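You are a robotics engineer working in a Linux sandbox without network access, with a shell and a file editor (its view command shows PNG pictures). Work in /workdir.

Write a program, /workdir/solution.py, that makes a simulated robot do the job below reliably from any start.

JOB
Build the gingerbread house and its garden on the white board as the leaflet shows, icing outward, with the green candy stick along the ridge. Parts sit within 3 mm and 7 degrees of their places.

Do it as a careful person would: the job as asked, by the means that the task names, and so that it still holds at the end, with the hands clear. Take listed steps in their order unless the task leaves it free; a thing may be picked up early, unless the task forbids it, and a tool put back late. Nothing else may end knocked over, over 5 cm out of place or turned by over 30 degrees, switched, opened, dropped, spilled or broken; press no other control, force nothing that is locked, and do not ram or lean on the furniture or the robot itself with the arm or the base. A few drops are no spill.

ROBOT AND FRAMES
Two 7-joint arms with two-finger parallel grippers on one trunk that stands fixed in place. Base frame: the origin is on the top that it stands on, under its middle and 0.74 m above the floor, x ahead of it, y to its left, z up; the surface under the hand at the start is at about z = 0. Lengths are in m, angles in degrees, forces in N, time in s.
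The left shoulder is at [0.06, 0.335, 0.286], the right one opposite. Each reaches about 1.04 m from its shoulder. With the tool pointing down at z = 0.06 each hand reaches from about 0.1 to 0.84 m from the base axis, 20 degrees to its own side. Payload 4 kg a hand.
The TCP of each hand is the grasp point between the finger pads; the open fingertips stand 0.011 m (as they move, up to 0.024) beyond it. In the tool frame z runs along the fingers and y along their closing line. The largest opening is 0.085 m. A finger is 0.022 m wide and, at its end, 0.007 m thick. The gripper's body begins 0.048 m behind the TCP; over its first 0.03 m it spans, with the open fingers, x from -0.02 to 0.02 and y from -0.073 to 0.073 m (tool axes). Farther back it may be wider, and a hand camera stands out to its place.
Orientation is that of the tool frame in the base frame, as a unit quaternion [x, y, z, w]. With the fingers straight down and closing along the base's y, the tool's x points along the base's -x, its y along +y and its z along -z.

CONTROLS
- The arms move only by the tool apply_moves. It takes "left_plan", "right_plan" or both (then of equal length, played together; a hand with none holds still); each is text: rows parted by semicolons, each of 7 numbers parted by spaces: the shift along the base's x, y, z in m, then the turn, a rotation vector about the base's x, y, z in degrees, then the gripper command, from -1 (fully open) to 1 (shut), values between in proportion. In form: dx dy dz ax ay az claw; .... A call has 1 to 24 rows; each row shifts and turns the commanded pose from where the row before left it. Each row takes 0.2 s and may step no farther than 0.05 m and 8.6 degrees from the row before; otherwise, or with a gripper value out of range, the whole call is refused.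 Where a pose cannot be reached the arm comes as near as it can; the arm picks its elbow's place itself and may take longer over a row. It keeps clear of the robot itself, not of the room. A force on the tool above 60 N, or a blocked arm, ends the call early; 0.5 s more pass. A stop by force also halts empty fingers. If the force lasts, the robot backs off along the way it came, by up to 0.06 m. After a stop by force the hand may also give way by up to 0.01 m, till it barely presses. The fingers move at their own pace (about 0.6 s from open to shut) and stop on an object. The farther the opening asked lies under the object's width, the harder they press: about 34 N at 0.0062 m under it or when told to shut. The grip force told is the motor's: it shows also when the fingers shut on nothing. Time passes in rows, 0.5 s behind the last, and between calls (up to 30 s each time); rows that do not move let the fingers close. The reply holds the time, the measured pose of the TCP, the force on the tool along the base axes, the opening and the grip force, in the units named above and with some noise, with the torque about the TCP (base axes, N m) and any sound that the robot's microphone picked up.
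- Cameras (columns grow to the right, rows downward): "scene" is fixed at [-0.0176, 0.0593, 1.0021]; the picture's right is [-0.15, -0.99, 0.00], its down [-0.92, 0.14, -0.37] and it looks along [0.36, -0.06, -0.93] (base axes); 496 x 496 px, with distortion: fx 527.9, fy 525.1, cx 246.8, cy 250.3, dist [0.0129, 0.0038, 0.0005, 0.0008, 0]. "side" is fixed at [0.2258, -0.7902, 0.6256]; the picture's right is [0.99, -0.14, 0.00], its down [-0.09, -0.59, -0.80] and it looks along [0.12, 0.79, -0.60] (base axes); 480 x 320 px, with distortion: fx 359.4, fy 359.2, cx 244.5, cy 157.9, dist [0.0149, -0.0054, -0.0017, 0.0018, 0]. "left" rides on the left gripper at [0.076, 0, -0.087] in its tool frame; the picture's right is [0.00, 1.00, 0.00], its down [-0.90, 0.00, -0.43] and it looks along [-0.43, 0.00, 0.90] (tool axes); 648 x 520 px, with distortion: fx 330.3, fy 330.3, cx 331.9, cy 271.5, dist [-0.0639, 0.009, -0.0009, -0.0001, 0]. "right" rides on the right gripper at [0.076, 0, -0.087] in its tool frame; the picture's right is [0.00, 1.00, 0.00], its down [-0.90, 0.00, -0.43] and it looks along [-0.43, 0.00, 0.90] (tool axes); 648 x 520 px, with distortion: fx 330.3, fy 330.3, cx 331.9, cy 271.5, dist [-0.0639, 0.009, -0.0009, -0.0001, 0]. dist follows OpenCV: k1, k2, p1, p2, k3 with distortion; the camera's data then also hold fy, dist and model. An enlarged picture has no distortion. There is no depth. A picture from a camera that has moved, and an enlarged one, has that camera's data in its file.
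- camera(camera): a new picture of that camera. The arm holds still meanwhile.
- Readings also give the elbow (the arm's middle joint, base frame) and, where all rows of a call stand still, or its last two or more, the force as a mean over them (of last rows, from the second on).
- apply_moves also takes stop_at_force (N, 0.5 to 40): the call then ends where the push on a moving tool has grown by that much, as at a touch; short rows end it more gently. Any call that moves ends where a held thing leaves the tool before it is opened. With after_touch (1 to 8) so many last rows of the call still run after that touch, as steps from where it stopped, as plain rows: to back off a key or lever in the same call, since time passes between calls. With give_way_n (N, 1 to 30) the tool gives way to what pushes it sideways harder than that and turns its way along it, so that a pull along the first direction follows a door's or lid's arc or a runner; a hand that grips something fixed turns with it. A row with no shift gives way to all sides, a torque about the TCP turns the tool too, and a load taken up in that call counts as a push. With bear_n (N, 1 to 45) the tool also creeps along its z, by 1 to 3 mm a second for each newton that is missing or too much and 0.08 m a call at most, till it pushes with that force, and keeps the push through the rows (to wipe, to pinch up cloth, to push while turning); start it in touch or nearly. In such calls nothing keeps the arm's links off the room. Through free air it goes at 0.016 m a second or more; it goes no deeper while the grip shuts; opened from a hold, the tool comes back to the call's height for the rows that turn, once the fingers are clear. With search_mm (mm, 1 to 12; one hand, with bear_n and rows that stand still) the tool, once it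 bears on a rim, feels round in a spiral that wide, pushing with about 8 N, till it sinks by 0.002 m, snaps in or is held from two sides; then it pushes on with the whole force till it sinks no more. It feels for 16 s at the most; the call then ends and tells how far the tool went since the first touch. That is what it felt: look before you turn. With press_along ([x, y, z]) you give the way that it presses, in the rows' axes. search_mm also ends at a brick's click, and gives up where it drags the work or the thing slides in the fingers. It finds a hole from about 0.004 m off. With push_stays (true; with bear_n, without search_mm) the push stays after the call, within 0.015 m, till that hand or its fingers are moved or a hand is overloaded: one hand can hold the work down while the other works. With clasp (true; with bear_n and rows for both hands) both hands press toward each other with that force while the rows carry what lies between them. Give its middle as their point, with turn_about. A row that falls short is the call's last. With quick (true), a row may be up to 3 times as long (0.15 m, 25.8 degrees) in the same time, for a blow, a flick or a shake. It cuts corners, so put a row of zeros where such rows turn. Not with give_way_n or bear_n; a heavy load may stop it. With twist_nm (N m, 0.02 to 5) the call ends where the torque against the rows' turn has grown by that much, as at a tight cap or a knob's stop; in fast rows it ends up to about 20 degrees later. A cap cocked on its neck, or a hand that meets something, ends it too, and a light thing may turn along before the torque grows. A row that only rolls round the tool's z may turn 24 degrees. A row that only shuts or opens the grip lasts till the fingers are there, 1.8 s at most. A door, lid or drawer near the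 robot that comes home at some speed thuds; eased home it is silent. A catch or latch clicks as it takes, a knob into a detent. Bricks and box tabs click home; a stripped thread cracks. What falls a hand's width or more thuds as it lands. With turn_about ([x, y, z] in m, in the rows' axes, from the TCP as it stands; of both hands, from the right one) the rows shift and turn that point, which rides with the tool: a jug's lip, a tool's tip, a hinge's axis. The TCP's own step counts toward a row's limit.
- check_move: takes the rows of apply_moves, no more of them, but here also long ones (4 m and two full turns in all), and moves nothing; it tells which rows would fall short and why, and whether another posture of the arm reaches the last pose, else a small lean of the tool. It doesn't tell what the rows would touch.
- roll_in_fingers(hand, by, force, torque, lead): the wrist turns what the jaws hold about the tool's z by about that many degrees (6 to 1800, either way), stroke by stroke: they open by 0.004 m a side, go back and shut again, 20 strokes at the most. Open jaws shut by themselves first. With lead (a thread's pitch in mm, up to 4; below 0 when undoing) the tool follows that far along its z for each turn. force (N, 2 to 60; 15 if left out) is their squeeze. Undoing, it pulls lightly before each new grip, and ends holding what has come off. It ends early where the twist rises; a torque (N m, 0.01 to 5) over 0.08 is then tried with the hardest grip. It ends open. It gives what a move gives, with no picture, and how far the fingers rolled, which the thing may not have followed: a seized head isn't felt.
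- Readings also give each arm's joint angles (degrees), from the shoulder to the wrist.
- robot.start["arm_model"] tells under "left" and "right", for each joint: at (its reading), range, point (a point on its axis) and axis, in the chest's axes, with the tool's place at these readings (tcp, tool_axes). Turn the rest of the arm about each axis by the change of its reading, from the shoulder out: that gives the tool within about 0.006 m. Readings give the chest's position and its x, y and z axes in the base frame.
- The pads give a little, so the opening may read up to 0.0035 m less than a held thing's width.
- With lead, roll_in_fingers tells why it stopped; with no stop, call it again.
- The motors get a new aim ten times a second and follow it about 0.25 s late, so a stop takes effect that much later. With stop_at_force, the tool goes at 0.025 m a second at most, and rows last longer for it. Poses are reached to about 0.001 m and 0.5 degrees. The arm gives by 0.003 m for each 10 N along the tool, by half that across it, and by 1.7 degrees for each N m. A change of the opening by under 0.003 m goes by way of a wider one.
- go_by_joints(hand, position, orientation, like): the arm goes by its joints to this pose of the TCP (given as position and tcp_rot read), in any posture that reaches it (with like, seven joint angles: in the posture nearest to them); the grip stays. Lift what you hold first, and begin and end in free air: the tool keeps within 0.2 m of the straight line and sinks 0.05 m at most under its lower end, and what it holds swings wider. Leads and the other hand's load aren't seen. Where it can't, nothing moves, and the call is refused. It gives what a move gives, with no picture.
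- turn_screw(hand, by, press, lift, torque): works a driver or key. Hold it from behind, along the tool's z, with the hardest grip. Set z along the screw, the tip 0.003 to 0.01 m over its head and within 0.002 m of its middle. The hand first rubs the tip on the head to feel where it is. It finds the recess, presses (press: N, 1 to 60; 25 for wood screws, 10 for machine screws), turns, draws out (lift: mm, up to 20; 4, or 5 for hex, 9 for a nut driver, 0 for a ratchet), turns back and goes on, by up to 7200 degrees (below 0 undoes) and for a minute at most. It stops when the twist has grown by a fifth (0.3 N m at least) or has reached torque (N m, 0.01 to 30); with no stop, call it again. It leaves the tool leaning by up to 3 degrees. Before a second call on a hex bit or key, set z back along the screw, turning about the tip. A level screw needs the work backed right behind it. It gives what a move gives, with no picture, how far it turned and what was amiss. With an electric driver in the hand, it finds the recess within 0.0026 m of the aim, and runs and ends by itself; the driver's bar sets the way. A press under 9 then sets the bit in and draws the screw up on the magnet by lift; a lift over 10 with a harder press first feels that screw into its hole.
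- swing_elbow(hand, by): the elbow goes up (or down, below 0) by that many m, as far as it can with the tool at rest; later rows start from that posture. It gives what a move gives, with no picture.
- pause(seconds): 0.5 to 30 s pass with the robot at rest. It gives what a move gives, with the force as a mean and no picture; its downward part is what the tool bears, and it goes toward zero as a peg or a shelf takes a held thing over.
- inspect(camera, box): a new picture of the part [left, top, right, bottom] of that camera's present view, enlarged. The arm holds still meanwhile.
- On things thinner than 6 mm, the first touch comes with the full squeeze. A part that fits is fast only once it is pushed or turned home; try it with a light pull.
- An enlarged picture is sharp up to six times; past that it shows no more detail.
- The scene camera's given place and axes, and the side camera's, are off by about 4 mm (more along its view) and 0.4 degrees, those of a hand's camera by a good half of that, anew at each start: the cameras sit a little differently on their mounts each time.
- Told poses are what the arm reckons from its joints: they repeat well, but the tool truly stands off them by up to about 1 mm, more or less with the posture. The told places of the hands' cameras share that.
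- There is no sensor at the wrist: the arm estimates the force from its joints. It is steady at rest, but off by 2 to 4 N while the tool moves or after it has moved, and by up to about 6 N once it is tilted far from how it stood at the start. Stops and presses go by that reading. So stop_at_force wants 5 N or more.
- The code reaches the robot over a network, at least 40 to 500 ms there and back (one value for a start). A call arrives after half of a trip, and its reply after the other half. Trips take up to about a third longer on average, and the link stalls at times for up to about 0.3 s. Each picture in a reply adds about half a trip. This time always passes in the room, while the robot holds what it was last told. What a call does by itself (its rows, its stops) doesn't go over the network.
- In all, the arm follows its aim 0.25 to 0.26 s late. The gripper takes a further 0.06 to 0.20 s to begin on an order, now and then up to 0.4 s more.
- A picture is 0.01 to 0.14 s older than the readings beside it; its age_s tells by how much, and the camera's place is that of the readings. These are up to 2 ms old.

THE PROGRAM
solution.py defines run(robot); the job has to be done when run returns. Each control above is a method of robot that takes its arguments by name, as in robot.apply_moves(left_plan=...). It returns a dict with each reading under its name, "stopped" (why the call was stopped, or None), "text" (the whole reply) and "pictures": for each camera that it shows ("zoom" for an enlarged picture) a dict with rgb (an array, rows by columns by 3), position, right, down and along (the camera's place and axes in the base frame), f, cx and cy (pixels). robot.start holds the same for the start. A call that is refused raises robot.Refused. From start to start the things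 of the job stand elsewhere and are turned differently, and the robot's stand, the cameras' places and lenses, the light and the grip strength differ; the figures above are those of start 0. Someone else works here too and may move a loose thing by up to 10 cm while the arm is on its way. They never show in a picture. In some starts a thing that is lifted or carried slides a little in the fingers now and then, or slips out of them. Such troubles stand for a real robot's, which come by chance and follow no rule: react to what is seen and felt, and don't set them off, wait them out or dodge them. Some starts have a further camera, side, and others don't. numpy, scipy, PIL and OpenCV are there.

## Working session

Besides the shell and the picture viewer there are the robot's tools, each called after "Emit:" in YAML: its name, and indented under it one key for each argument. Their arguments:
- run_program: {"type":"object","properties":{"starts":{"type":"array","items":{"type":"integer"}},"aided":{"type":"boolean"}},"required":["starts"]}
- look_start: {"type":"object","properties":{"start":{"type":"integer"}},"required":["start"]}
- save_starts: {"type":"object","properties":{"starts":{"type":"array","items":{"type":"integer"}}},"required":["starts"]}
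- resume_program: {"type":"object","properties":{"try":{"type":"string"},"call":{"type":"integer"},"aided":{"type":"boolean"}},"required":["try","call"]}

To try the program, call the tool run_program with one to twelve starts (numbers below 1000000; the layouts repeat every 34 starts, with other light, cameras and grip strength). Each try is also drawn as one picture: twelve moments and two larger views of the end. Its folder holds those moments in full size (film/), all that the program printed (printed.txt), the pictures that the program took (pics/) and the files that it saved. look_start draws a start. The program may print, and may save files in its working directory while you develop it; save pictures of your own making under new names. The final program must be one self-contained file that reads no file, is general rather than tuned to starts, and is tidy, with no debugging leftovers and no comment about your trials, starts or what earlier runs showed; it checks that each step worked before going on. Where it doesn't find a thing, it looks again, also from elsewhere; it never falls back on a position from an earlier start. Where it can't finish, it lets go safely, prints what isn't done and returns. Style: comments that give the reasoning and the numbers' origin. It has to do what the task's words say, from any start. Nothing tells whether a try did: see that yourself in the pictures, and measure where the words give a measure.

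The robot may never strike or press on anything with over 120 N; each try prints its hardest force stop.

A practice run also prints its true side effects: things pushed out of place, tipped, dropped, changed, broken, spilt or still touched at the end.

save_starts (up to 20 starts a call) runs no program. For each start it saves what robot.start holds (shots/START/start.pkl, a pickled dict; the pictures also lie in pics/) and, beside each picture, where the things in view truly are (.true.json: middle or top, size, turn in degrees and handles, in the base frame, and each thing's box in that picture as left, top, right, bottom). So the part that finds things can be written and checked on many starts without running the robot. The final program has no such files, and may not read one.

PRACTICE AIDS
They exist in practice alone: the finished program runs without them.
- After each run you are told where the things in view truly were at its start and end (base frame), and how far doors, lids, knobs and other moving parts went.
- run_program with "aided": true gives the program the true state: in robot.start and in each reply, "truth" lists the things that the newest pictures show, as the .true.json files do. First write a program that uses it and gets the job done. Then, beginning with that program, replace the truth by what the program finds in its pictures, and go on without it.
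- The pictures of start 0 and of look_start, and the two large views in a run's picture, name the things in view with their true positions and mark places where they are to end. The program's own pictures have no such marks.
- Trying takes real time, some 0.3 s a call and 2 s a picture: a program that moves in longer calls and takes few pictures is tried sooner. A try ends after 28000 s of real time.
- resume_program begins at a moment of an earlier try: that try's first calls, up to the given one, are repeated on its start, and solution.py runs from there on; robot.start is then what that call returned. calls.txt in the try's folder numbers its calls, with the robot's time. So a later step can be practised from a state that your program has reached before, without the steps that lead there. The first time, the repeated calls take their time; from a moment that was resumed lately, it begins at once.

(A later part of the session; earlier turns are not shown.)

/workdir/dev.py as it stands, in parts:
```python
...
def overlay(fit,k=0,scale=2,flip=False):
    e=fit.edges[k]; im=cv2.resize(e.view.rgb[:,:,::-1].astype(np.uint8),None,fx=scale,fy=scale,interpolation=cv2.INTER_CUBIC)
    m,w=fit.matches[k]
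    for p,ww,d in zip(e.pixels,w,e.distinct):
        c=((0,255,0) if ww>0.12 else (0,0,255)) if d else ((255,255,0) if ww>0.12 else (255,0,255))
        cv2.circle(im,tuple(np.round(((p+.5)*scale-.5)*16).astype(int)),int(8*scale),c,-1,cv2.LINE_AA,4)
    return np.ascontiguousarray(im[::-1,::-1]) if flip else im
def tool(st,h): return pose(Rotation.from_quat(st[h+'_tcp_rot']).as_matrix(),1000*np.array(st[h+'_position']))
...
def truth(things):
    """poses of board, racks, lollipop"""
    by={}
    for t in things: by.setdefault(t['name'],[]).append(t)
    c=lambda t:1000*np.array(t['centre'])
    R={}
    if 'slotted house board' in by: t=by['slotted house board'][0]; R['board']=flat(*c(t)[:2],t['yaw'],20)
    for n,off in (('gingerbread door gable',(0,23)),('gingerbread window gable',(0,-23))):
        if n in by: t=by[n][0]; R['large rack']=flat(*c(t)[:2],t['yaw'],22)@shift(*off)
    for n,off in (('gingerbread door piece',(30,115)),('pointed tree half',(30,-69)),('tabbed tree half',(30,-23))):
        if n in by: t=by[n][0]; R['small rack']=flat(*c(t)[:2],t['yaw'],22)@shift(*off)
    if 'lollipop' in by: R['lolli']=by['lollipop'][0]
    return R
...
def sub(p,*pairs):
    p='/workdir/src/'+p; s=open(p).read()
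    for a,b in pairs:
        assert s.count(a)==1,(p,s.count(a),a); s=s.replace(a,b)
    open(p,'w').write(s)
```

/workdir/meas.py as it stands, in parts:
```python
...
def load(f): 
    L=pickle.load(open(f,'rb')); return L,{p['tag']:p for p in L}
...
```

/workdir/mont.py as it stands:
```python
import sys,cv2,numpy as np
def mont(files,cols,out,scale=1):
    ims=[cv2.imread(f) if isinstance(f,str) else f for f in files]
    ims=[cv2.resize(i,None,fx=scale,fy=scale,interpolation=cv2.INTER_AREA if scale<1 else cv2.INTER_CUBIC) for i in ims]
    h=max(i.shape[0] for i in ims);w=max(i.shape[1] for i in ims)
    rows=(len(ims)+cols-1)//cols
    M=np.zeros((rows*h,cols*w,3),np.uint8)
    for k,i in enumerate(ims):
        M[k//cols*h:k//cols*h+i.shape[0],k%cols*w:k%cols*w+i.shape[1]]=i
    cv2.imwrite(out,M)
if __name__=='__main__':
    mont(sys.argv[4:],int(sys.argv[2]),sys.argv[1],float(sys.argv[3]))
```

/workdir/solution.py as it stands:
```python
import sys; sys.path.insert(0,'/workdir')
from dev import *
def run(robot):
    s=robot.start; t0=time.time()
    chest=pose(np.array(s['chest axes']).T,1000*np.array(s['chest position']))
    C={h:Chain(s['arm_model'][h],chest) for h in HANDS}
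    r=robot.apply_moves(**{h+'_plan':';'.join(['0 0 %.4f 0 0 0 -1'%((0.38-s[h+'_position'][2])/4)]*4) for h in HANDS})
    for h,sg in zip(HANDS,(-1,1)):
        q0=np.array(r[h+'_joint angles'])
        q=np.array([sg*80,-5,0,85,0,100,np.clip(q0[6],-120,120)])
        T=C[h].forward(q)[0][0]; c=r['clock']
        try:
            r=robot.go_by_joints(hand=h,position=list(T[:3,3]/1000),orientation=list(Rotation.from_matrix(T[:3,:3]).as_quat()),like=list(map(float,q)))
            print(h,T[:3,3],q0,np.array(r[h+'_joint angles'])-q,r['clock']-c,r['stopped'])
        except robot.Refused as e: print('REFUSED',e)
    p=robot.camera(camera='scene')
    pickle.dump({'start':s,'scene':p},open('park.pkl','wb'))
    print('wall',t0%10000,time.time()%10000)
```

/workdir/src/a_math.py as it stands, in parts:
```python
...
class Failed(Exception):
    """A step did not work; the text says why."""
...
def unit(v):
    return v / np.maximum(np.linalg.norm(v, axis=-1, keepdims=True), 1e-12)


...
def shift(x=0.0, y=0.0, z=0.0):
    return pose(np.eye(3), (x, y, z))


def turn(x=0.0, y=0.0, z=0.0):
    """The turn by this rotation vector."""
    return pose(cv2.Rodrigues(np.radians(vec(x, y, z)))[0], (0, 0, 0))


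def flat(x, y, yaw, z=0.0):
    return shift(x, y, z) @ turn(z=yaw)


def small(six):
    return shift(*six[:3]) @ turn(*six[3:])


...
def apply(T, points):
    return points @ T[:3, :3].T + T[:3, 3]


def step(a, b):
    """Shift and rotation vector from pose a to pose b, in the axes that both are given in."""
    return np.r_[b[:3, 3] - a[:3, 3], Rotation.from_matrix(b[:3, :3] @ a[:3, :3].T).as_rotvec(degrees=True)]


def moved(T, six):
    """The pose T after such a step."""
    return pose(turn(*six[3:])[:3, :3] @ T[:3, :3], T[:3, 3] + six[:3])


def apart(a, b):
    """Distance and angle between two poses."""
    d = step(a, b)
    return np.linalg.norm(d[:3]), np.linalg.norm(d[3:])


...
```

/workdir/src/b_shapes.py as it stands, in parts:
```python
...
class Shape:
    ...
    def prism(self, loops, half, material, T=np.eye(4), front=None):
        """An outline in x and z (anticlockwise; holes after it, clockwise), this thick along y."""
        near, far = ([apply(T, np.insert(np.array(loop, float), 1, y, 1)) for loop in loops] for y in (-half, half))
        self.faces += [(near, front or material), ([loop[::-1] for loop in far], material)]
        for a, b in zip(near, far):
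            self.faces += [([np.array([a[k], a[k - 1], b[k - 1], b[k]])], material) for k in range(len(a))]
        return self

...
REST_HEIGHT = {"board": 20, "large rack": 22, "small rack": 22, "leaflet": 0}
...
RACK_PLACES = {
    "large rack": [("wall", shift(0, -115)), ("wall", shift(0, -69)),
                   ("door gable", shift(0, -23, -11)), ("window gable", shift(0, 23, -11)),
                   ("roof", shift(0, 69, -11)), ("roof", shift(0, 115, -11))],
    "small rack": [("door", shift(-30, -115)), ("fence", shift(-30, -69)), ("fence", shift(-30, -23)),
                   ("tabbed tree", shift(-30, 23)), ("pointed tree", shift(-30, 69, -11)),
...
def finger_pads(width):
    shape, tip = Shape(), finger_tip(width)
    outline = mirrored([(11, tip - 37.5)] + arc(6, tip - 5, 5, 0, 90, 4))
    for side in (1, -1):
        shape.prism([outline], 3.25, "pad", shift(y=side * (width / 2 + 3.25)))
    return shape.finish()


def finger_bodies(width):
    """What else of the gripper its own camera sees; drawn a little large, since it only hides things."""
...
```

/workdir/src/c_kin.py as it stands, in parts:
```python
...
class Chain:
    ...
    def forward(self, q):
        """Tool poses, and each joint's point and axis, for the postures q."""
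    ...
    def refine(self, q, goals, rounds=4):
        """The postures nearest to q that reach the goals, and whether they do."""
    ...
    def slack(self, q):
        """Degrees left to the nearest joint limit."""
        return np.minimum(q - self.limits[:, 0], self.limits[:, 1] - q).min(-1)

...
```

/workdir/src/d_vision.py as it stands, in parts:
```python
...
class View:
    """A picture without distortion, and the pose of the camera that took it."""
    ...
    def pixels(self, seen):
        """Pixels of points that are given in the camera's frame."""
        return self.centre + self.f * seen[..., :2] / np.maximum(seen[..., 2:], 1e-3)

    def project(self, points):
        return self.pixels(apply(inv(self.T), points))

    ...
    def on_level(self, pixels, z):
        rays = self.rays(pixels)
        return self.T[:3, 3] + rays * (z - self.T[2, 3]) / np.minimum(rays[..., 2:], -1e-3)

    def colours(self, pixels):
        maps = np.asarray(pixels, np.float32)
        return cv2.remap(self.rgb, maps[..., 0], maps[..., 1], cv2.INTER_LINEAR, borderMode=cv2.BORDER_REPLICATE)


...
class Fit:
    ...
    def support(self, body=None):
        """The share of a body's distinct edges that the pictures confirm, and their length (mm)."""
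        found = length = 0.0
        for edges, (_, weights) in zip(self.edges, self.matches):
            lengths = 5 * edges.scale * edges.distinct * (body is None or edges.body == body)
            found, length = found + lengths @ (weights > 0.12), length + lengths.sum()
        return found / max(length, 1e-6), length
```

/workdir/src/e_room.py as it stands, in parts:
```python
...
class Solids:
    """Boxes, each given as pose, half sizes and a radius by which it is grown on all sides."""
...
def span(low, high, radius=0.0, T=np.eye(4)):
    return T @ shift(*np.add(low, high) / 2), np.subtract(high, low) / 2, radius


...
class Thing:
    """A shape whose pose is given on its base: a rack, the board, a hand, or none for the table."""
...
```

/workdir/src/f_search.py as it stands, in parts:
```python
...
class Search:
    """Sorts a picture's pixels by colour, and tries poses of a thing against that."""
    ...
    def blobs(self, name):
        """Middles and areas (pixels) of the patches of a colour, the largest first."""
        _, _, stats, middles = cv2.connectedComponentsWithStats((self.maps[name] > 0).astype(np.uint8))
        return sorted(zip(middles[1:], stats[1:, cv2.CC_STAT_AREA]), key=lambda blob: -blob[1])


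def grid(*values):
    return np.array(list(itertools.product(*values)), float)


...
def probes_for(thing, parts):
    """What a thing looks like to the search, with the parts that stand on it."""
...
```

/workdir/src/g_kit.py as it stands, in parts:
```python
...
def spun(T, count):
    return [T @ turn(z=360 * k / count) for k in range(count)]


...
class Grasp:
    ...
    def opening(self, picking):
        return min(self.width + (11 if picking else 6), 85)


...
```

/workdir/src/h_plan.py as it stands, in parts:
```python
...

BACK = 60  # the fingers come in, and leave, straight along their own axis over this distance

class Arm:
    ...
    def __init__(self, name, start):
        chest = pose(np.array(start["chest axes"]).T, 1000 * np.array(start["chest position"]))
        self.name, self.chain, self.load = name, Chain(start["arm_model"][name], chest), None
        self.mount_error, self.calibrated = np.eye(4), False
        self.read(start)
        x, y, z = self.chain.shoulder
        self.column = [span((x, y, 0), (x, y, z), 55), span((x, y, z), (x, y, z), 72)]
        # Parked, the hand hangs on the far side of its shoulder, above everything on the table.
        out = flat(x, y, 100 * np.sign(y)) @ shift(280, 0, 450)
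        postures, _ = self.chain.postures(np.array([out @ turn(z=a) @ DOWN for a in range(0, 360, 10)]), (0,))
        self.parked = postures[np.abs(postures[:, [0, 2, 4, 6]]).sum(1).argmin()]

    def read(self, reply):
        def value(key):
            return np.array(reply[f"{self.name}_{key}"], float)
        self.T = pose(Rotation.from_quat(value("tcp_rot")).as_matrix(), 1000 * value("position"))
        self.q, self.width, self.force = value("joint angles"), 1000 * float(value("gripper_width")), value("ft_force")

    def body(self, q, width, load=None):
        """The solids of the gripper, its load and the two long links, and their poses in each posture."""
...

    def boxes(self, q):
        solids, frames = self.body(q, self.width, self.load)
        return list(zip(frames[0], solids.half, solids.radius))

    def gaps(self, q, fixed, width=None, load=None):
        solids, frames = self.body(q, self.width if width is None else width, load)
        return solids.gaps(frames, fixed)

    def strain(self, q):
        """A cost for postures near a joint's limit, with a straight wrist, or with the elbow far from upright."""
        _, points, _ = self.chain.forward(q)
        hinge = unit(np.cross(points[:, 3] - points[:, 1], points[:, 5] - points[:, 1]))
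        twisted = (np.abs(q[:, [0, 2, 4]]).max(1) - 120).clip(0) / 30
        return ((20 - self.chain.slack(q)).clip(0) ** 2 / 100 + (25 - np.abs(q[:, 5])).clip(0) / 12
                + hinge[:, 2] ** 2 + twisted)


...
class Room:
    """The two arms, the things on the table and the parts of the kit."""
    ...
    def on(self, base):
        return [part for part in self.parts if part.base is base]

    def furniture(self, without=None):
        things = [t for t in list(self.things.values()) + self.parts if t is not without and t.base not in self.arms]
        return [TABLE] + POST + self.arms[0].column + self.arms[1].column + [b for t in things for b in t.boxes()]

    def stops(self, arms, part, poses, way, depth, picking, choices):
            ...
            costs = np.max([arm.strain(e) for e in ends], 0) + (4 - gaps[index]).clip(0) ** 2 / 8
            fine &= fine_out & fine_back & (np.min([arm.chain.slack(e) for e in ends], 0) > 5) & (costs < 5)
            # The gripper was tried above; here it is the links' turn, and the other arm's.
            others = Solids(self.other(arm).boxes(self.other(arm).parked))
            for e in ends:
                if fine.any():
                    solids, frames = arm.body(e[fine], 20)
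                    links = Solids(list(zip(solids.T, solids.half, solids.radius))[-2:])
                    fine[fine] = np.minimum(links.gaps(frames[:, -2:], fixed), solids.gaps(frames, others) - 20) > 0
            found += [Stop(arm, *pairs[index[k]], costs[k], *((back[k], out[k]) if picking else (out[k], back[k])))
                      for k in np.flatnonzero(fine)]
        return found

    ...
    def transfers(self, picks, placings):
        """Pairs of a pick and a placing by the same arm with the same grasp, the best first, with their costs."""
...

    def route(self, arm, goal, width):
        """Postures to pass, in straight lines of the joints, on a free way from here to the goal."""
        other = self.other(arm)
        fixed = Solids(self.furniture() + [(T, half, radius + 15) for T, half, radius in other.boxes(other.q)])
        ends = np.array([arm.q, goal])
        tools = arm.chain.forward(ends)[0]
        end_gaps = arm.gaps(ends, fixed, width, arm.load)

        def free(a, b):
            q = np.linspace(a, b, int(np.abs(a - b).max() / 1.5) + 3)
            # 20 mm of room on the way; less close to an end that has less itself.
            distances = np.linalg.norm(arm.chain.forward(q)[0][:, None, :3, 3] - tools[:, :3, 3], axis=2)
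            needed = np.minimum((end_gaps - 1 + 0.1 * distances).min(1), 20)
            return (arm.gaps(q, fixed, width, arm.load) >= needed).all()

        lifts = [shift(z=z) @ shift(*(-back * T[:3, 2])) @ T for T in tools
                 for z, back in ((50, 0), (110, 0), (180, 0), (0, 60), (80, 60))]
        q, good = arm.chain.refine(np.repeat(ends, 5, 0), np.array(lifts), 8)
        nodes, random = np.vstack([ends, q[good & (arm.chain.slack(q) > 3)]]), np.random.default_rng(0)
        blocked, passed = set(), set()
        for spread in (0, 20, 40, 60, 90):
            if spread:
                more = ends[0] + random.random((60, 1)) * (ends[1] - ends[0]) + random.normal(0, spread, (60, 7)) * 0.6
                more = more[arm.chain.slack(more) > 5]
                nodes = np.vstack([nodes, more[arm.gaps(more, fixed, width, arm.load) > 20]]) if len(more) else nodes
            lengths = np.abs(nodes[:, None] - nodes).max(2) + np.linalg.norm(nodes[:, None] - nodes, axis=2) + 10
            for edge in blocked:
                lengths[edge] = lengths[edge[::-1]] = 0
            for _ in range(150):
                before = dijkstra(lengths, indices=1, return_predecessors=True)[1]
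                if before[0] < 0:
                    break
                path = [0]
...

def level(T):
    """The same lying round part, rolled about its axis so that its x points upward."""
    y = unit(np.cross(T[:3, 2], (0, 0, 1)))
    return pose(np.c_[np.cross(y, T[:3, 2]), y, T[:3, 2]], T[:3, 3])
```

```bash
cd /workdir && cat > t8.py <<'E'
from dev import *
L=pickle.load(open('runs/004_start0/ex1.pkl','rb'))
P=[p for p in L if p['tag']=='board']; V=[View(p) for p in P]; TT=[tool(p['state'],'left') for p in P]
mount=inv(TT[0])@V[0].T; print(mount[:3,3])
w=1000*P[0]['state']['left_gripper_width']; print(w)
pads,fb=finger_pads(w),finger_bodies(w)
B=flat(398,39,89,20); L1=flat(360,269,-89,22)@shift(0,23); S1=flat(335,-192,-99,22)@shift(30,-23)
ctx=[(SHAPES['large rack'],L1),(SHAPES['small rack'],S1)]+[(SHAPES[n],L1@T) for n,T in RACK_PLACES['large rack']]
def scene(x,k):
    cam=V[k].T@inv(mount)@small(x[16+6*k:22+6*k])@mount@small(x[4:10]); ic=inv(cam); im=inv(mount@small(x[4:10]))@small(x[10:16])
    return [(SHAPES['board'],ic@B@small([x[0],x[1],x[2],0,0,x[3]])),(pads,im),(fb,im)]+[(s,ic@T) for s,T in ctx]
f=Fit(V,scene,2,[3,3,.5,1,2,2,2,.3,.3,.3,2,2,2,.01,.01,.01]+[.5,.5,.5,.08,.08,.08]*len(V),[3,1.5,.7,.5])
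print(f.x[:4],f.x[4:10],f.x[10:16],f.support(0),f.support(1),np.sqrt(np.diag(np.linalg.inv(f.information)))[:16])
im=overlay(f,0,3); mont([im[870:1400,350:850],im[870:1400,1150:1650]],2,'v/m1.png')
E
python t8.py
```

```text
[ 75.9   -0.15 -86.5 ]
85.2
[-0.48  0.05 -0.21 -0.32] [-0.03 -1.2   0.16  0.04 -0.15  0.04] [ 0.76 -0.23 -0.44  0.   -0.    0.  ] (np.float64(0.9978317270369345), np.float64(17541.149890167082)) (np.float64(0.8447259351122899), np.float64(2000.432429331516)) [0.18 0.18 0.43 0.07 0.22 0.23 0.43 0.03 0.04 0.06 0.2  0.19 0.44 0.01 0.01 0.01]
```

View /workdir/v/m1.png

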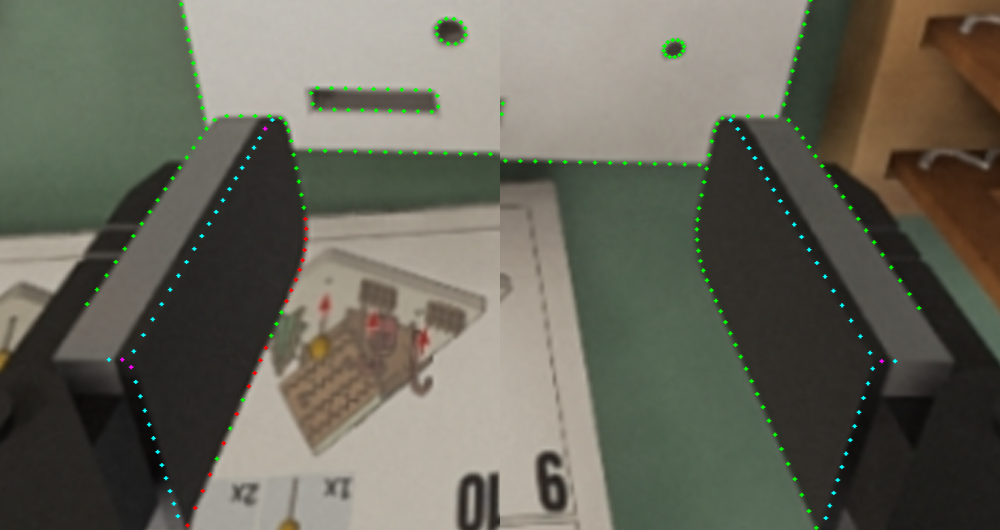

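```bash
cd /workdir && python - <<'E'
from dev import *
sub('b_shapes.py',('''        shape.prism([outline], 3.25, "pad", shift(y=side * (width / 2 + 3.25)))
''','''        shape.prism([outline], 0.5, "dark", shift(y=side * (width / 2 + 0.5)))
        shape.prism([outline], 2.8, "pad", shift(y=side * (width / 2 + 3.81)))
'''))
sub('h_plan.py',('''        twisted = (np.abs(q[:, [0, 2, 4]]).max(1) - 120).clip(0) / 30
''','''        twisted = (np.abs(q[:, [0, 2, 4]]).max(1) - 110).clip(0) / 30 + (60 - points[:, 5, 0]).clip(0) / 100
'''),
('''        """A cost for postures near a joint's limit, with a straight wrist, or with the elbow far from upright."""''',
'''        """A cost for postures near a joint's limit, with the wrist straight or behind the post, or the elbow low."""'''),
('''    def route(self, arm, goal, width):
        """Postures to pass, in straight lines of the joints, on a free way from here to the goal."""
        other = self.other(arm)
        fixed = Solids(self.furniture() + [(T, half, radius + 15) for T, half, radius in other.boxes(other.q)])
        ends = np.array([arm.q, goal])
        tools = arm.chain.forward(ends)[0]
        end_gaps = arm.gaps(ends, fixed, width, arm.load)
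''','''    def route(self, arm, start, goal, width, load, boxes):
        """Postures to pass, in straight lines of the joints, on a way from start to goal between the boxes."""
        fixed, ends = Solids(boxes), np.array([start, goal])
        tools = arm.chain.forward(ends)[0]
        end_gaps = arm.gaps(ends, fixed, width, load)
'''),
('(arm.gaps(q, fixed, width, arm.load) >= needed)','(arm.gaps(q, fixed, width, load) >= needed)'),
('arm.gaps(more, fixed, width, arm.load)','arm.gaps(more, fixed, width, load)'),
('''    def boxes(self, q):
        solids, frames = self.body(q, self.width, self.load)
        return list(zip(frames[0], solids.half, solids.radius))

    def gaps(self, q, fixed, width=None, load=None):
        solids, frames = self.body(q, self.width if width is None else width, load)
''','''    def boxes(self, q):
        """The arm as the other one has to see it; the robot itself keeps some 20 mm between the two."""
        solids, frames = self.body(q, self.width, self.load)
        return list(zip(frames[0], solids.half, solids.radius + 20))

    def spheres(self):
        """Balls along the arm, to tell where it hides the table from a camera."""
        points = self.chain.forward(self.q)[1][0]
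        joints = [points[1] * (1, 1, 0), points[1], points[3], points[5], apply(self.T, vec(0, 0, -40))]
        return [(centre, 62) for a, b in zip(joints, joints[1:]) for centre in np.linspace(a, b, 14)]

    def gaps(self, q, fixed, width, load=None):
        solids, frames = self.body(q, width, load)
'''),
('solids.gaps(frames, others) - 20) > 0','solids.gaps(frames, others)) > 0'),
('''

def level(T):''','''
    def passable(self, part, pick, placing):
        """Whether there are free ways to the pick and from there to the placing, with the other arm parked."""
        arm, other = pick.arm, self.other(pick.arm)
        held, parked = Thing(part.kind, inv(pick.grasp.T)), other.boxes(other.parked)
        try:
            self.route(arm, arm.q, pick.before, pick.grasp.opening(True), None, self.furniture() + parked)
            self.route(arm, pick.after, placing.before, pick.grasp.width, held, self.furniture(part) + parked)
        except Failed:
            return False
        return True

    def viewpoints(self, arm, target, distance, tilts=(0, 15, 30)):
        """Postures from which the hand's camera sees the target past the fingers, the easiest first."""
        back = shift(*-(HAND_CAMERA + distance * unit(vec(-0.25, 0, 1))))
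        tools = np.array([flat(*target[:2], yaw, target[2]) @ turn(y=tilt) @ DOWN @ back
                          for yaw in range(0, 360, 20) for tilt in tilts])
        q, index = arm.chain.postures(tools, (0, 30, -30))
        q, fine = arm.chain.refine(q, tools[index])
        other = self.other(arm)
        fine &= arm.gaps(q, Solids(self.furniture() + other.boxes(other.parked)), 85, arm.load) > 25
        q = q[fine & (arm.chain.slack(q) > 8)]
        return q[np.argsort(arm.strain(q) + travel(arm.q, q))]


def level(T):'''),
('BACK = 60 ','HAND_CAMERA = vec(76, 0, -87)\nBACK = 60 '))
E
cat > src/i_hands.py <<'E'
# ---------------------------------------------------------------- moving and looking

class Hands:
    """The robot's controls, with the room's model kept up to date."""

    def __init__(self, robot):
        self.robot, self.room = robot, Room(robot.start)
        self.claws = {arm: -1.0 for arm in self.room.arms}
        self.scene_shift = np.eye(4)

    def call(self, control, **arguments):
        reply = getattr(self.robot, control)(**arguments)
        for arm in self.room.arms:
            if arm.name + "_position" in reply:
                arm.read(reply)
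        return reply

    def plan(self, arm, poses):
        rows = [np.r_[step(a, b) * (0.001, 0.001, 0.001, 1, 1, 1), self.claws[arm]] for a, b in zip(poses, poses[1:])]
        return {arm.name + "_plan": ";".join(" ".join(f"{value:.5f}" for value in row) for row in rows)}

    def play(self, arm, poses, **options):
        """Goes through the poses, a row each; tells why it stopped, if it did."""
        for k in range(0, len(poses) - 1, 24):
            stopped = self.call("apply_moves", **self.plan(arm, poses[k:k + 25]), **options)["stopped"]
            if stopped:
                return stopped
        return None

    def slide(self, arm, *targets, pace=20.0, **options):
        """Goes in straight lines, pace mm a row. Steps count from the measured pose, so errors don't add up."""
        poses = [arm.T]
        for target in targets:
            start, (distance, angle) = poses[-1], apart(poses[-1], target)
            count = int(max(distance / pace, angle / 5)) + 1
            poses += [moved(start, step(start, target) * (k + 1) / count) for k in range(count)]
        return self.play(arm, poses, **options)

    def settle(self, arm, target):
        """Takes out what is left of the distance to a pose nearby."""
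        for _ in range(2):
            distance, angle = apart(arm.T, target)
            if distance < 0.25 and angle < 0.15:
                return
            self.slide(arm, target)
        if apart(arm.T, target)[0] > 1.0 or apart(arm.T, target)[1] > 0.7:
            raise Failed(f"the {arm.name} arm doesn't reach its pose")

    def fingers(self, arm, opening):
        self.claws[arm] = 1 - 2 * opening / 85
        self.play(arm, [arm.T, arm.T])

    def reaches(self, arm, poses):
        """Asks the robot whether it can follow these poses from where it is."""
        chosen = np.unique(np.linspace(0, len(poses) - 1, 25).round().astype(int))
        return not self.robot.check_move(**self.plan(arm, [poses[k] for k in chosen])).get(f"{arm.name} hand would fall short")

    def by_joints(self, arm, goal):
        """In pieces of at most 50 degrees, so that the tool stays near the way that was found free."""
        for q in np.linspace(arm.q, goal, int(np.abs(goal - arm.q).max() / 50) + 2)[1:]:
            T = arm.chain.forward(q)[0][0]
            try:
                reply = self.call("go_by_joints", hand=arm.name, position=(T[:3, 3] / 1000).tolist(),
                                  orientation=Rotation.from_matrix(T[:3, :3]).as_quat().tolist(), like=q.tolist())
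            except self.robot.Refused as refusal:
                raise Failed(f"the {arm.name} arm refused its way: {refusal}")
            if reply["stopped"]:
                raise Failed(f"the {arm.name} arm was stopped: {reply['stopped']}")

    def travel(self, arm, goal, opening=None, boxes=None):
        """Takes the arm to a posture on a free way, after parking the other one."""
        other = self.room.other(arm)
        if goal is not arm.parked:
            self.park(other)
        width = arm.width if opening is None else max(opening, arm.width) if arm.width < 40 else opening
        if opening is not None and opening < arm.width - 20:
            self.fingers(arm, opening)
        elif opening is not None:
            self.claws[arm] = 1 - 2 * opening / 85
        way = self.room.route(arm, arm.q, goal, width, arm.load, (boxes or self.room.furniture()) + other.boxes(other.q))

        # Rows are much faster than go_by_joints. Each leg starts and ends slowly, so no corner is cut.
        postures = [arm.q]
        for a, b in zip(way, way[1:]):
            tools = arm.chain.forward(np.linspace(a, b, 21))[0]
            distance, angle = 20 * np.max([apart(*pair) for pair in zip(tools, tools[1:])], 0)
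            count = int(1.3 * max(distance / 48, angle / 8.2)) + 2
            part = np.arange(1, count + 1) / count
            postures += list(a + (part - 0.28 * np.sin(2 * np.pi * part) / (2 * np.pi))[:, None] * (b - a))
        poses = list(arm.chain.forward(np.array(postures))[0])
        if self.reaches(arm, poses):
            stopped = self.play(arm, poses)
            if stopped:
                raise Failed(f"the {arm.name} arm was stopped: {stopped}")
        else:
            self.play(arm, [arm.T, arm.T])
            for q in way[1:]:
                self.by_joints(arm, q)
        if apart(arm.T, poses[-1])[0] > 8 or apart(arm.T, poses[-1])[1] > 3:
            raise Failed(f"the {arm.name} arm fell short")

    def park(self, arm, boxes=None):
        if apart(arm.T, arm.chain.forward(arm.parked)[0][0])[0] > 20:
            self.travel(arm, arm.parked, boxes=boxes)

    def look(self, source, box=None):
        """A picture from an arm's camera or from a named one; enlarged, if a box is given."""
        name = source if isinstance(source, str) else source.name
        reply = self.call("camera", camera=name) if box is None else self.call("inspect", camera=name, box=box)
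        view = View(reply["pictures"][name if box is None else "zoom"])
        view.camera, view.arm = name, None if isinstance(source, str) else source
        if view.arm:
            view.T = view.T @ view.arm.mount_error
            view.tool, view.width = view.arm.T, view.arm.width
        elif name == "scene":
            view.T = self.scene_shift @ view.T
        return view

    def closer(self, view, centre, radius):
        """An enlarged picture, by the same camera, of a ball of this radius."""
        seen = apply(inv(view.T), centre)
        half = np.minimum(view.f * radius / seen[2] * view.size / view.size[1], view.size / 2)
        middle = np.clip(view.pixels(seen), half, view.size - half)
        return self.look(view.arm or view.camera, [int(value) for value in np.r_[middle - half, middle + half]])

    def fit(self, views, loose, widths, calibrate=None):
        """Fits things to the views and leaves them where they fit best.

        loose lists a thing, a frame on its base, and how far it may shift along and turn about that
        frame's axes (sigmas). With calibrate, that arm's camera is fitted too, by its finger pads.
        """
        things = [thing for thing, _, _ in loose]
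        everything = list(self.room.things.values()) + self.room.parts
        tracked = things + [t for t in everything if t.base in things and t not in things]
        rest = [t for t in everything if t not in tracked]
        before = [thing.local for thing in things]
        grippers = [(finger_pads(v.width), finger_bodies(v.width)) if v.arm else () for v in views]

        def scene(x, k):
            for i, (thing, frame, _) in enumerate(loose):
                thing.local = frame @ small(x[6 * i:6 * i + 6]) @ inv(frame) @ before[i]
            seen = inv(views[k].T @ small(x[-6:]) if calibrate else views[k].T)
            gripper = [(shape, seen @ views[k].tool) for shape in grippers[k]]
            return [(t.shape, seen @ t.T) for t in tracked] + gripper + [(t.shape, seen @ t.T) for t in rest]

        # A hand's camera sits about 2 mm and 0.25 degrees off its told place.
        sigma = np.concatenate([s for _, _, s in loose] + [(2, 2, 2, 0.3, 0.3, 0.3)] * bool(calibrate))
        fit = Fit(views, scene, len(tracked) + bool(calibrate), np.maximum(sigma, 1e-3), widths)
        scene(fit.x, 0)
        fit.of = {thing: fit.support(k) for k, thing in enumerate(tracked)}
        if calibrate:
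            calibrate.mount_error = calibrate.mount_error @ small(fit.x[-6:])
        return fit
E
cat > src/j_job.py <<'E'
# ---------------------------------------------------------------- the job

def standing(thing, spread):
    """A thing on the table, for fit: it may be off by spread mm. The arm errs by 0.5 mm and 0.1 degrees."""
    return thing, thing.local, (spread, spread, 0.6, 0.1, 0.1, spread / 4)


def slotted(part):
    """A part in a slot or hole: 0.5 mm of play lets it shift and lean a little."""
    lean = 2.0 if part.kind in ("cane", "stick", "lollipop") else 0.05
    return part, part.local, (0.3, 0.3, 0.1, max(lean, 0.7), lean, 5.0 if part.kind == "cane" else 0.5)


def gripped(part):
    """A part between the pads: it can only slide along them and turn about their closing line."""
    return part, shift(z=15), (1.0, 0.15, 1.0, 0.15, 1.5, 3.0 if abs(part.local[1, 0]) > 0.7 else 0.15)


class Job(Hands):

    # ------------------------------------------------------------ finding the things

    def search(self, view):
        pole = [(vec(-15 - 0.14 * z, 0, z), 70 if z < 120 else 25) for z in range(40, 700, 15)]
        return Search(view, pole + [s for arm in self.room.arms if arm is not view.arm for s in arm.spheres()])

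    def candidates(self, search, thing):
        """Poses in which the thing fits the picture, with their merits, the best first."""
        view, found = search.view, []

        def faces_camera(places):
            yaw = np.radians(places[:, 2])
            normals = np.c_[0.866 * np.sin(yaw), -0.866 * np.cos(yaw), np.full(len(yaw), 0.5)]
            return (unit(view.T[:3, 3] - places * (1, 1, 0)) * normals).sum(1) > 0.45

        leaflet = thing.kind == "leaflet"
        probes = probes_for(thing, self.room.on(thing))
        for score, place in search.best(probes, 30 if leaflet else 20, 5, faces_camera if leaflet else None):
            thing.put(flat(*place, REST_HEIGHT[thing.kind]))
            fit = self.fit([view], [standing(thing, 20)], (8, 4, 2, 1))
            found.append((score + (0.5 if leaflet else 2) * fit.support()[0], thing.T))
        return sorted(found, key=lambda item: -item[0])

    def survey(self):
        room = self.room
        rise = {arm: max(380 - arm.T[2, 3], 0) for arm in room.arms}
        plans = [self.plan(arm, [shift(z=z) @ arm.T for z in np.linspace(0, rise[arm], 6)]) for arm in room.arms]
        self.call("apply_moves", **plans[0], **plans[1])
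        # Nothing is known of the table yet, except that the leaflet is the highest thing on it.
        unknown = room.furniture() + [span((-200, -900, 0), (1100, 900, 270))]
        for arm in room.arms:
            self.park(arm, unknown)

        view = self.look("scene")
        self.overview = search = self.search(view)
        away = flat(5000, 0, 0)
        for kind in ("board", "large rack", "small rack", "leaflet"):
            room.things[kind] = thing = Thing(kind, away)
            room.parts += [Thing(part, T, thing) for part, T in RACK_PLACES.get(kind, [])]
        found = {}
        for kind, thing in room.things.items():
            found[kind] = self.candidates(search, thing)
            thing.put(away)
        best = max((sum(merit for merit, _ in choice), k, choice) for k, choice in enumerate(itertools.product(*found.values()))
                   if all(apart(a[1], b[1])[0] > 130 for a, b in itertools.combinations(choice, 2)))[2]
        for thing, (_, T) in zip(room.things.values(), best):
            thing.put(T)
        print("found", [round(m, 2) for m, _ in best])

        # A rack looks much the same from both ends; an enlarged picture tells them apart.
        for kind in ("large rack", "small rack"):
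            rack, tries = room.things[kind], []
            close = self.closer(view, rack.T[:3, 3], 190)
            for T in spun(rack.T, 2):
                rack.put(T)
                tries.append((self.fit([close], [standing(rack, 10)], (5, 2.5, 1.2, 0.7)).support()[0], rack.T))
            rack.put(max(tries, key=lambda item: item[0])[1])
            print(kind, [round(m, 2) for m, _ in tries])

        board, racks = room.things["board"], [room.things["large rack"], room.things["small rack"]]
        if sum(np.linalg.norm(a.chain.shoulder - r.T[:3, 3]) - np.linalg.norm(a.chain.shoulder - o.T[:3, 3])
               for a, r, o in zip(room.arms, racks, racks[::-1])) > 0:
            racks.reverse()
        pairs = sorted(zip(room.arms, racks), key=lambda pair: pair[1].kind == "large rack")
        for arm, rack in pairs:
            seen_at = board.T
            views = [self.visit(arm, thing.T[:3, 3], 300) for thing in (board, rack)]
            fit = self.fit(views, [standing(board, 10), standing(rack, 10)], (8, 4, 2, 1, 0.6), calibrate=arm)
            print("calibrated", arm.name, fit.x[-6:].round(2), np.round([fit.of[board][0], fit.of[rack][0]], 2))
            if arm is pairs[0][0]:
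                # The scene camera's error is much the same for all that it saw.
                self.scene_shift = shift(*(board.T - seen_at)[:2, 3])
                for thing in room.things.values():
                    if thing not in (board, rack):
                        thing.put(self.scene_shift @ thing.T)
        view.T = self.scene_shift @ view.T
        self.lollipop = Thing("lollipop", away)
        room.parts.append(self.lollipop)
        self.find_lollipop(view)

    def visit(self, arm, target, distance):
        """A picture of the target from the arm's camera."""
        for q in self.room.viewpoints(arm, target, distance)[:4]:
            try:
                self.travel(arm, q)
                return self.look(arm)
            except Failed as trouble:
                print(trouble)
        raise Failed(f"the {arm.name} arm finds no place to look from")

    def find_lollipop(self, view):
        """Finds the yellow head, on the table or on a rack, and then the white stick that leaves it."""
        part, search = self.lollipop, self.search(view)
        for pixel, area in search.blobs("yellow")[:3]:
            base = next((t for t in self.room.things.values() if t.kind != "leaflet" and
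                         (np.abs(apply(inv(t.T), view.on_level(pixel, t.T[2, 3] + 13))[:2]) < t.shape.corners.max(0)[:2]).all()), None)
            head = view.on_level(pixel, 13 + (base.T[2, 3] if base else 0))
            if not 0.1 < area / (np.pi * (13 * view.f / apply(inv(view.T), head)[2]) ** 2) < 1.6:
                continue
            if view.f / apply(inv(view.T), head)[2] < 1:
                return self.find_lollipop(self.closer(view, head, 110))
            poses = [shift(*head) @ turn(z=yaw) @ turn(y=-tilt) @ shift(z=-67)
                     for tilt in (81, 180) for yaw in range(0, 360, 3)]
            stick = grid([0], [0], range(2, 50, 3))
            along = np.array([apply(T, stick) for T in poses])
            sideways = unit(np.cross(along[:, -1] - along[:, 0], along[:, 0] - view.T[:3, 3]))[:, None]
            light = [np.log(view.colours(view.project(along + d * sideways))[..., 2] + 8) for d in (0, -6, 6)]
            ridge = (light[0] - np.maximum(light[1], light[2])).clip(-0.1, 0.3).mean(1)
            part.put(poses[ridge.argmax()])
            fit = self.fit([view], [(part, shift(*head), (3, 3, 1, 2, 2, 3))], (3, 1.5, 0.8, 0.5))
            print("lollipop", head.round(), ridge.max().round(2), part.T[:3, 2].round(2), fit.x.round(1), np.round(fit.of[part], 2))
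            if fit.of[part][0] > 0.5:
                return True
        return False

    # ------------------------------------------------------------ one part from one place to another

    def choose(self, part, seat):
        """The pick and the placing to do next, and the seat and base that the placing is for."""
        room, board = self.room, self.room.things["board"]
        picks = room.picks(part)
        placings = room.placings(room.arms, part, seat, board, GRASPS[part.kind])
        options = [(cost, pick, placing, seat, board) for cost, pick, placing in room.transfers(picks, placings)]
        for cost, *option in options[:8]:
            if room.passable(part, *option[:2]):
                print("plan", seat.name, option[0].arm.name, round(cost, 2), option[0].grasp.T[:3, 2].round(2))
                return option
        raise Failed("no arm can take it to its place")

    def pick(self, part, stop):
        arm, grasp = stop.arm, stop.grasp
        on_part = inv(part.T) @ stop.T @ grasp.T
        self.travel(arm, stop.before, grasp.opening(True))
        planned = part.T @ on_part
        view = self.look(arm)
        if part.base:
            fit = self.fit([view], [standing(part.base, 2), slotted(part)], (2.5, 1.2, 0.7, 0.5))
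            print(" pre", fit.x.round(1), np.round(fit.of[part.base], 2), np.round(fit.of[part], 2))
        elif not self.find_lollipop(view):
            raise Failed("it isn't where it was")
        target = part.T @ on_part
        if part.base is None:
            target = level(part.T) @ grasp.T
        if apart(planned, target)[0] > 6 or apart(planned, target)[1] > 6:
            raise Failed("it has moved")
        stopped = self.slide(arm, target @ shift(z=8 - BACK), target, pace=5, stop_at_force=10)
        if stopped:
            self.slide(arm, arm.T @ shift(z=-BACK))
            raise Failed(f"the fingers met something: {stopped}")
        self.settle(arm, target)
        self.fingers(arm, 0)
        print(" grip", round(arm.width, 1), arm.force)
        if not grasp.width - 3.5 < arm.width < grasp.width + 2:
            self.fingers(arm, grasp.opening(True))
            self.slide(arm, arm.T @ shift(z=-BACK))
            raise Failed(f"the fingers closed to {arm.width:.1f} mm")
        # The pads square the part and centre it.
        slip = step(on_part, inv(part.T) @ arm.T)
        held = inv(arm.T) @ part.T
        error = step(inv(on_part), held)
        part.local = small((error[0], 0, error[2], 0, error[4], 0)) @ inv(on_part)
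        part.local = moved(inv(on_part), error * (1, 0, 1, 0, 1, 0))
        part.base, arm.load = arm, part
        lifted = shift(z=arm.chain.forward(stop.after)[0][0][2, 3] - arm.T[2, 3]) @ arm.T
        stopped = self.slide(arm, lifted, pace=5, stop_at_force=20)
        if stopped:
            raise Failed(f"lifting stopped: {stopped}")
        before = part.local
        fit = self.fit([self.look(arm)], [gripped(part)], (2, 1, 0.6, 0.4))
        print(" held", fit.x.round(2), np.round(fit.of[part], 2))
        part.local = before

    def place(self, part, stop, seat, base):
        arm, grasp = stop.arm, stop.grasp
        on_base = inv(base.T) @ shift(*seat.drop * base.T[:3, :3] @ seat.way) @ stop.T
        self.travel(arm, stop.before)
        before = part.local
        fit = self.fit([self.look(arm)], [standing(base, 2), gripped(part)], (2.5, 1.2, 0.7, 0.5))
        print(" hover", fit.x.round(2), np.round(fit.of[base], 2), np.round(fit.of[part], 2))
        part.local = before
        way = base.T[:3, :3] @ seat.way

        def over(height):
            return shift(*-height * way) @ base.T @ on_base @ inv(part.local)

        start = over(seat.depth + seat.drop + 3)
        self.slide(arm, start, pace=8)
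        self.settle(arm, start)
        rest = arm.force
        stopped = self.slide(arm, over(seat.drop or -3), pace=2.5 if seat.depth < 30 else 4, stop_at_force=7)
        left = step(arm.T, over(0))
        print(" in", stopped and stopped[:40], "left", round(left[:3] @ way, 1), left.round(1), (arm.force - rest).round(1))
        self.fingers(arm, grasp.opening(False))
        arm.load, part.base, part.local = None, base, on_base
        self.slide(arm, arm.T @ shift(z=-10), arm.T @ shift(z=-BACK), pace=12)
        fit = self.fit([self.look(arm)], [standing(base, 1), (part, part.local, (1, 1, 2, 2, 2, 2))], (2.5, 1.2, 0.7, 0.5))
        print(" after", fit.x.round(1), np.round(fit.of[base], 2), np.round(fit.of[part], 2))
        part.local = on_base

    def install(self, seat):
        board = self.room.things["board"]
        part = next(p for p in self.room.parts if p.kind == seat.kind and p.base is not board)
        for _ in range(3):
            try:
                pick, placing, where, base = self.choose(part, seat)
                self.pick(part, pick)
                return self.place(part, placing, where, base)
            except Failed as trouble:
                print(f"{seat.name}: {trouble}")
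                if part.base in self.room.arms:
                    raise


def run(robot):
    job = Job(robot)
    job.survey()
    for seats in STEPS:
        for seat in seats:
            job.install(seat)
    for arm in job.room.arms:
        job.park(arm)
E
cat > hooks.py <<'E'


# ---- development hooks
import pickle as _pk, os as _os, time as _time
np.set_printoptions(precision=2, suppress=True, linewidth=200)
_os.makedirs("fits", exist_ok=True)
_fit, _call, _print, _N, _clock = Hands.fit, Hands.call, print, [0, 0], [0.0]
def print(*a): _print("%4d %5.0f f%d" % (_N[1], _clock[0], _N[0]), *a, flush=True)
def _overlay(fit, k, scale=1.5):
    e = fit.edges[k]; im = cv2.resize(e.view.rgb[:, :, ::-1].astype(np.uint8), None, fx=scale, fy=scale, interpolation=cv2.INTER_CUBIC)
    for p, ww, d in zip(e.pixels, fit.matches[k][1], e.distinct):
        c = ((0, 255, 0) if ww > 0.12 else (0, 0, 255)) if d else ((255, 255, 0) if ww > 0.12 else (255, 0, 255))
        cv2.circle(im, tuple(np.round(((p + .5) * scale - .5) * 16).astype(int)), int(8 * scale), c, -1, cv2.LINE_AA, 4)
    return im
def _fit2(self, views, loose, widths, *a, **k):
    keep = views[0].arm is not None or views[0].f > 700
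    if keep:
        _N[0] += 1
        full = [v.rgb for v in views]
        for v in views: v.rgb = v.rgb.astype(np.uint8)
        _pk.dump((self.room, views, loose, widths, k), open("fits/%03d.pkl" % _N[0], "wb"))
        for v, r in zip(views, full): v.rgb = r
    fit = _fit(self, views, loose, widths, *a, **k)
    if keep:
        cv2.imwrite("fits/%03d.jpg" % _N[0], np.hstack([_overlay(fit, j) for j in range(len(views))]))
    return fit
def _call2(self, control, **a):
    r = _call(self, control, **a); _clock[0] = r.get("clock", _clock[0]); _N[1] += 1
    extra = {k: v for k, v in r.items() if k not in ("pictures", "text", "truth")}
    with open("log.txt", "a") as f: f.write("%d %s %s\n -> %s\n" % (_N[1], control, str(a)[:300], r.get("text")))
    if control == "go_by_joints" or r.get("sound") or "sound" in r.get("text", ""): print("   *", control, r.get("sound", ""))
    return r
Hands.fit, Hands.call = _fit2, _call2
import sys as _sys, types as _types
_m = _types.ModuleType("sol"); _sys.modules["sol"] = _m
for _c in (Room, Arm, Thing, Shape, View, Chain):
    _c.__module__ = "sol"; setattr(_m, _c.__name__, _c)
E
cat > build.sh <<'E'
#!/bin/bash
cd /workdir
python - "$@" <<'P'
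import glob,sys
s='\n\n'.join(open(f).read() for f in sorted(glob.glob('src/*.py')))
if 'final' not in sys.argv: s+=open('hooks.py').read()
open('solution.py','w').write(s); compile(s,'s','exec'); print(len(s.splitlines()),'lines')
P
E
chmod +x build.sh; ./build.sh
```

```text
1546 lines
```

Emit:
run_program:
  starts: [2]

```text
start 2: the program crashed; ended at 224 s after 111 calls; force stops 0; side effects: gh gable0 is still touched; picture: runs/009_start2/film.png
truly, at the start (base frame, m): slotted house board middle [0.287, 0.049, 0.01], turned 117.0 degrees; gingerbread side wall middle [0.192, 0.409, 0.047], turned -114.0 degrees; gingerbread door gable middle [0.275, 0.371, 0.064], turned -114.0 degrees; gingerbread roof middle [0.359, 0.333, 0.056], turned -114.0 degrees; gingerbread fence middle [0.241, -0.185, 0.034], turned -90.0 degrees; candy cane middle [0.272, -0.26, 0.044], turned 0.0 degrees; gingerbread side wall middle [0.233, 0.39, 0.047], turned -114.0 degrees; gingerbread window gable middle [0.317, 0.352, 0.064], turned -114.0 degrees; gingerbread roof middle [0.401, 0.314, 0.056], turned -114.0 degrees; gingerbread fence middle [0.287, -0.185, 0.034], turned -90.0 degrees; candy cane middle [0.332, -0.26, 0.044], turned 0.0 degrees; gingerbread door piece middle [0.195, -0.185, 0.04], turned -90.0 degrees; tabbed tree half middle [0.333, -0.185, 0.048], turned -90.0 degrees; pointed tree half middle [0.379, -0.185, 0.051], turned -90.0 degrees; lollipop middle [0.326, -0.35, 0.008], turned 145.0 degrees; candy stick middle [0.38, -0.26, 0.069], turned 0.0 degrees
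truly, at the end (base frame, m): slotted house board middle [0.287, 0.049, 0.01], turned 117.0 degrees; gingerbread side wall middle [0.295, -0.02, 0.045], turned 27.0 degrees; gingerbread door gable middle [0.317, 0.031, 0.135], turned 117.0 degrees; gingerbread roof middle [0.359, 0.333, 0.056], turned -114.0 degrees; gingerbread fence middle [0.241, -0.185, 0.034], turned -90.0 degrees; candy cane middle [0.272, -0.26, 0.044], turned 0.0 degrees; gingerbread side wall middle [0.258, 0.051, 0.045], turned -153.0 degrees; gingerbread window gable middle [0.236, -0.004, 0.073], turned -63.0 degrees; gingerbread roof middle [0.401, 0.314, 0.056], turned -114.0 degrees; gingerbread fence middle [0.287, -0.185, 0.034], turned -90.0 degrees; candy cane middle [0.332, -0.26, 0.044], turned 0.0 degrees; gingerbread door piece middle [0.195, -0.185, 0.04], turned -90.0 degrees; tabbed tree half middle [0.333, -0.185, 0.048], turned -90.0 degrees; pointed tree half middle [0.379, -0.185, 0.051], turned -90.0 degrees; lollipop middle [0.326, -0.35, 0.008], turned 145.0 degrees; candy stick middle [0.38, -0.26, 0.069], turned 0.0 degrees
65 [ 0.5   0.   -0.87]
  44   120 f12  pre [ 0.5  0.2  0.2  0.   0.1  0.  -0.1 -0.2 -0.   0.1 -0.  -0. ] [  1.   497.77] [  0.96 264.53]
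  48   127 f12  grip 6.0 [-0.9  0.7  1.2]
  50   129 f13  held [-0.27 -0.16 -0.08  0.06 -0.13 -0.16] [  1.   152.28]
  52   135 f14  hover [-0.78  2.79  0.34 -0.35 -0.29  0.12  0.01  0.11 -0.21 -0.06 -0.29 -0.09] [  1.   821.64] [  0.98 156.2 ]
  56   141 f14  in stopped in row 7 (left hand): the force  left 0.1 [-0.2  0.1 -0.1 -0.2 -0.2 -0.3] [-1.  -0.4  1.5]
  59   144 f15  after [-0.1 -0.1 -0.5 -0.1 -0.1 -0.1  0.5  0.  -0.2  0.1 -0.2  0.5] [   1.   1186.32] [  1.   271.88]
  59   144 f15 plan window gable right 1.14 [-0.26  0.   -0.97]
  66   170 f16  pre [ 0.4  0.2 -0.2 -0.   0.1 -0.5  0.2 -0.2  0.  -0.2  0.   0.1] [  1.   559.75] [  0.72 265.65]
  70   177 f16  grip 6.5 [-1.6 -0.8  2.6]
  72   180 f17  held [ 0.02  0.02 -0.77 -0.01 -0.37  0.01] [  0.23 189.47]
  74   186 f18  hover [-0.24  0.39 -0.25  0.35 -0.   -0.39  0.31 -0.1  -0.32  0.05 -0.53 -0.02] [   1.   1198.59] [  1. 171.]
  78   194 f18  in stopped in row 17 (right hand): the forc left 0.5 [-0.7 -0.8 -0.5  0.   0.3 -0.4] [-2.5  0.8  0.8]
  81   197 f19  after [ 0.2 -0.2 -0.4  0.1 -0.   0.  -0.1 -0.   1.  -0.4 -0.6  0.2] [   1.   1281.07] [  1.   204.24]
  81   197 f19 plan door gable right 0.84 [-0.26  0.   -0.97]
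  83   202 f20  pre [ 0.3  0.  -0.1 -0.1  0.  -0.   0.2 -0.2  0.  -0.2  0.   0. ] [  1.   518.52] [  0.72 278.27]
  87   209 f20  grip 6.0 [-0.8 -1.9  1.7]
  89   212 f21  held [ 0.17  0.27 -0.97 -0.13 -0.31  0.17] [  0.51 171.87]
  92   220 f22  hover [-1.65  0.97  0.23 -0.21  0.23 -0.13  1.75 -0.07 -0.18  0.01  1.52  0.01] [  0.98 799.53] [  0.21 170.49]
  95   224 f22 door gable: the right arm doesn't reach its pose
Traceback (most recent call last):
  File "solution.py", line 1507, in run
    job.install(seat)
    ~~~~~~~~~~~^^^^^^
  File "solution.py", line 1495, in install
    return self.place(part, placing, where, base)
           ~~~~~~~~~~^^^^^^^^^^^^^^^^^^^^^^^^^^^^
  File "solution.py", line 1476, in place
    self.settle(arm, start)
    ~~~~~~~~~~~^^^^^^^^^^^^
  File "solution.py", line 1160, in settle
    raise Failed(f"the {arm.name} arm doesn't reach its pose")
<run_path>.Failed: the right arm doesn't reach its pose
```

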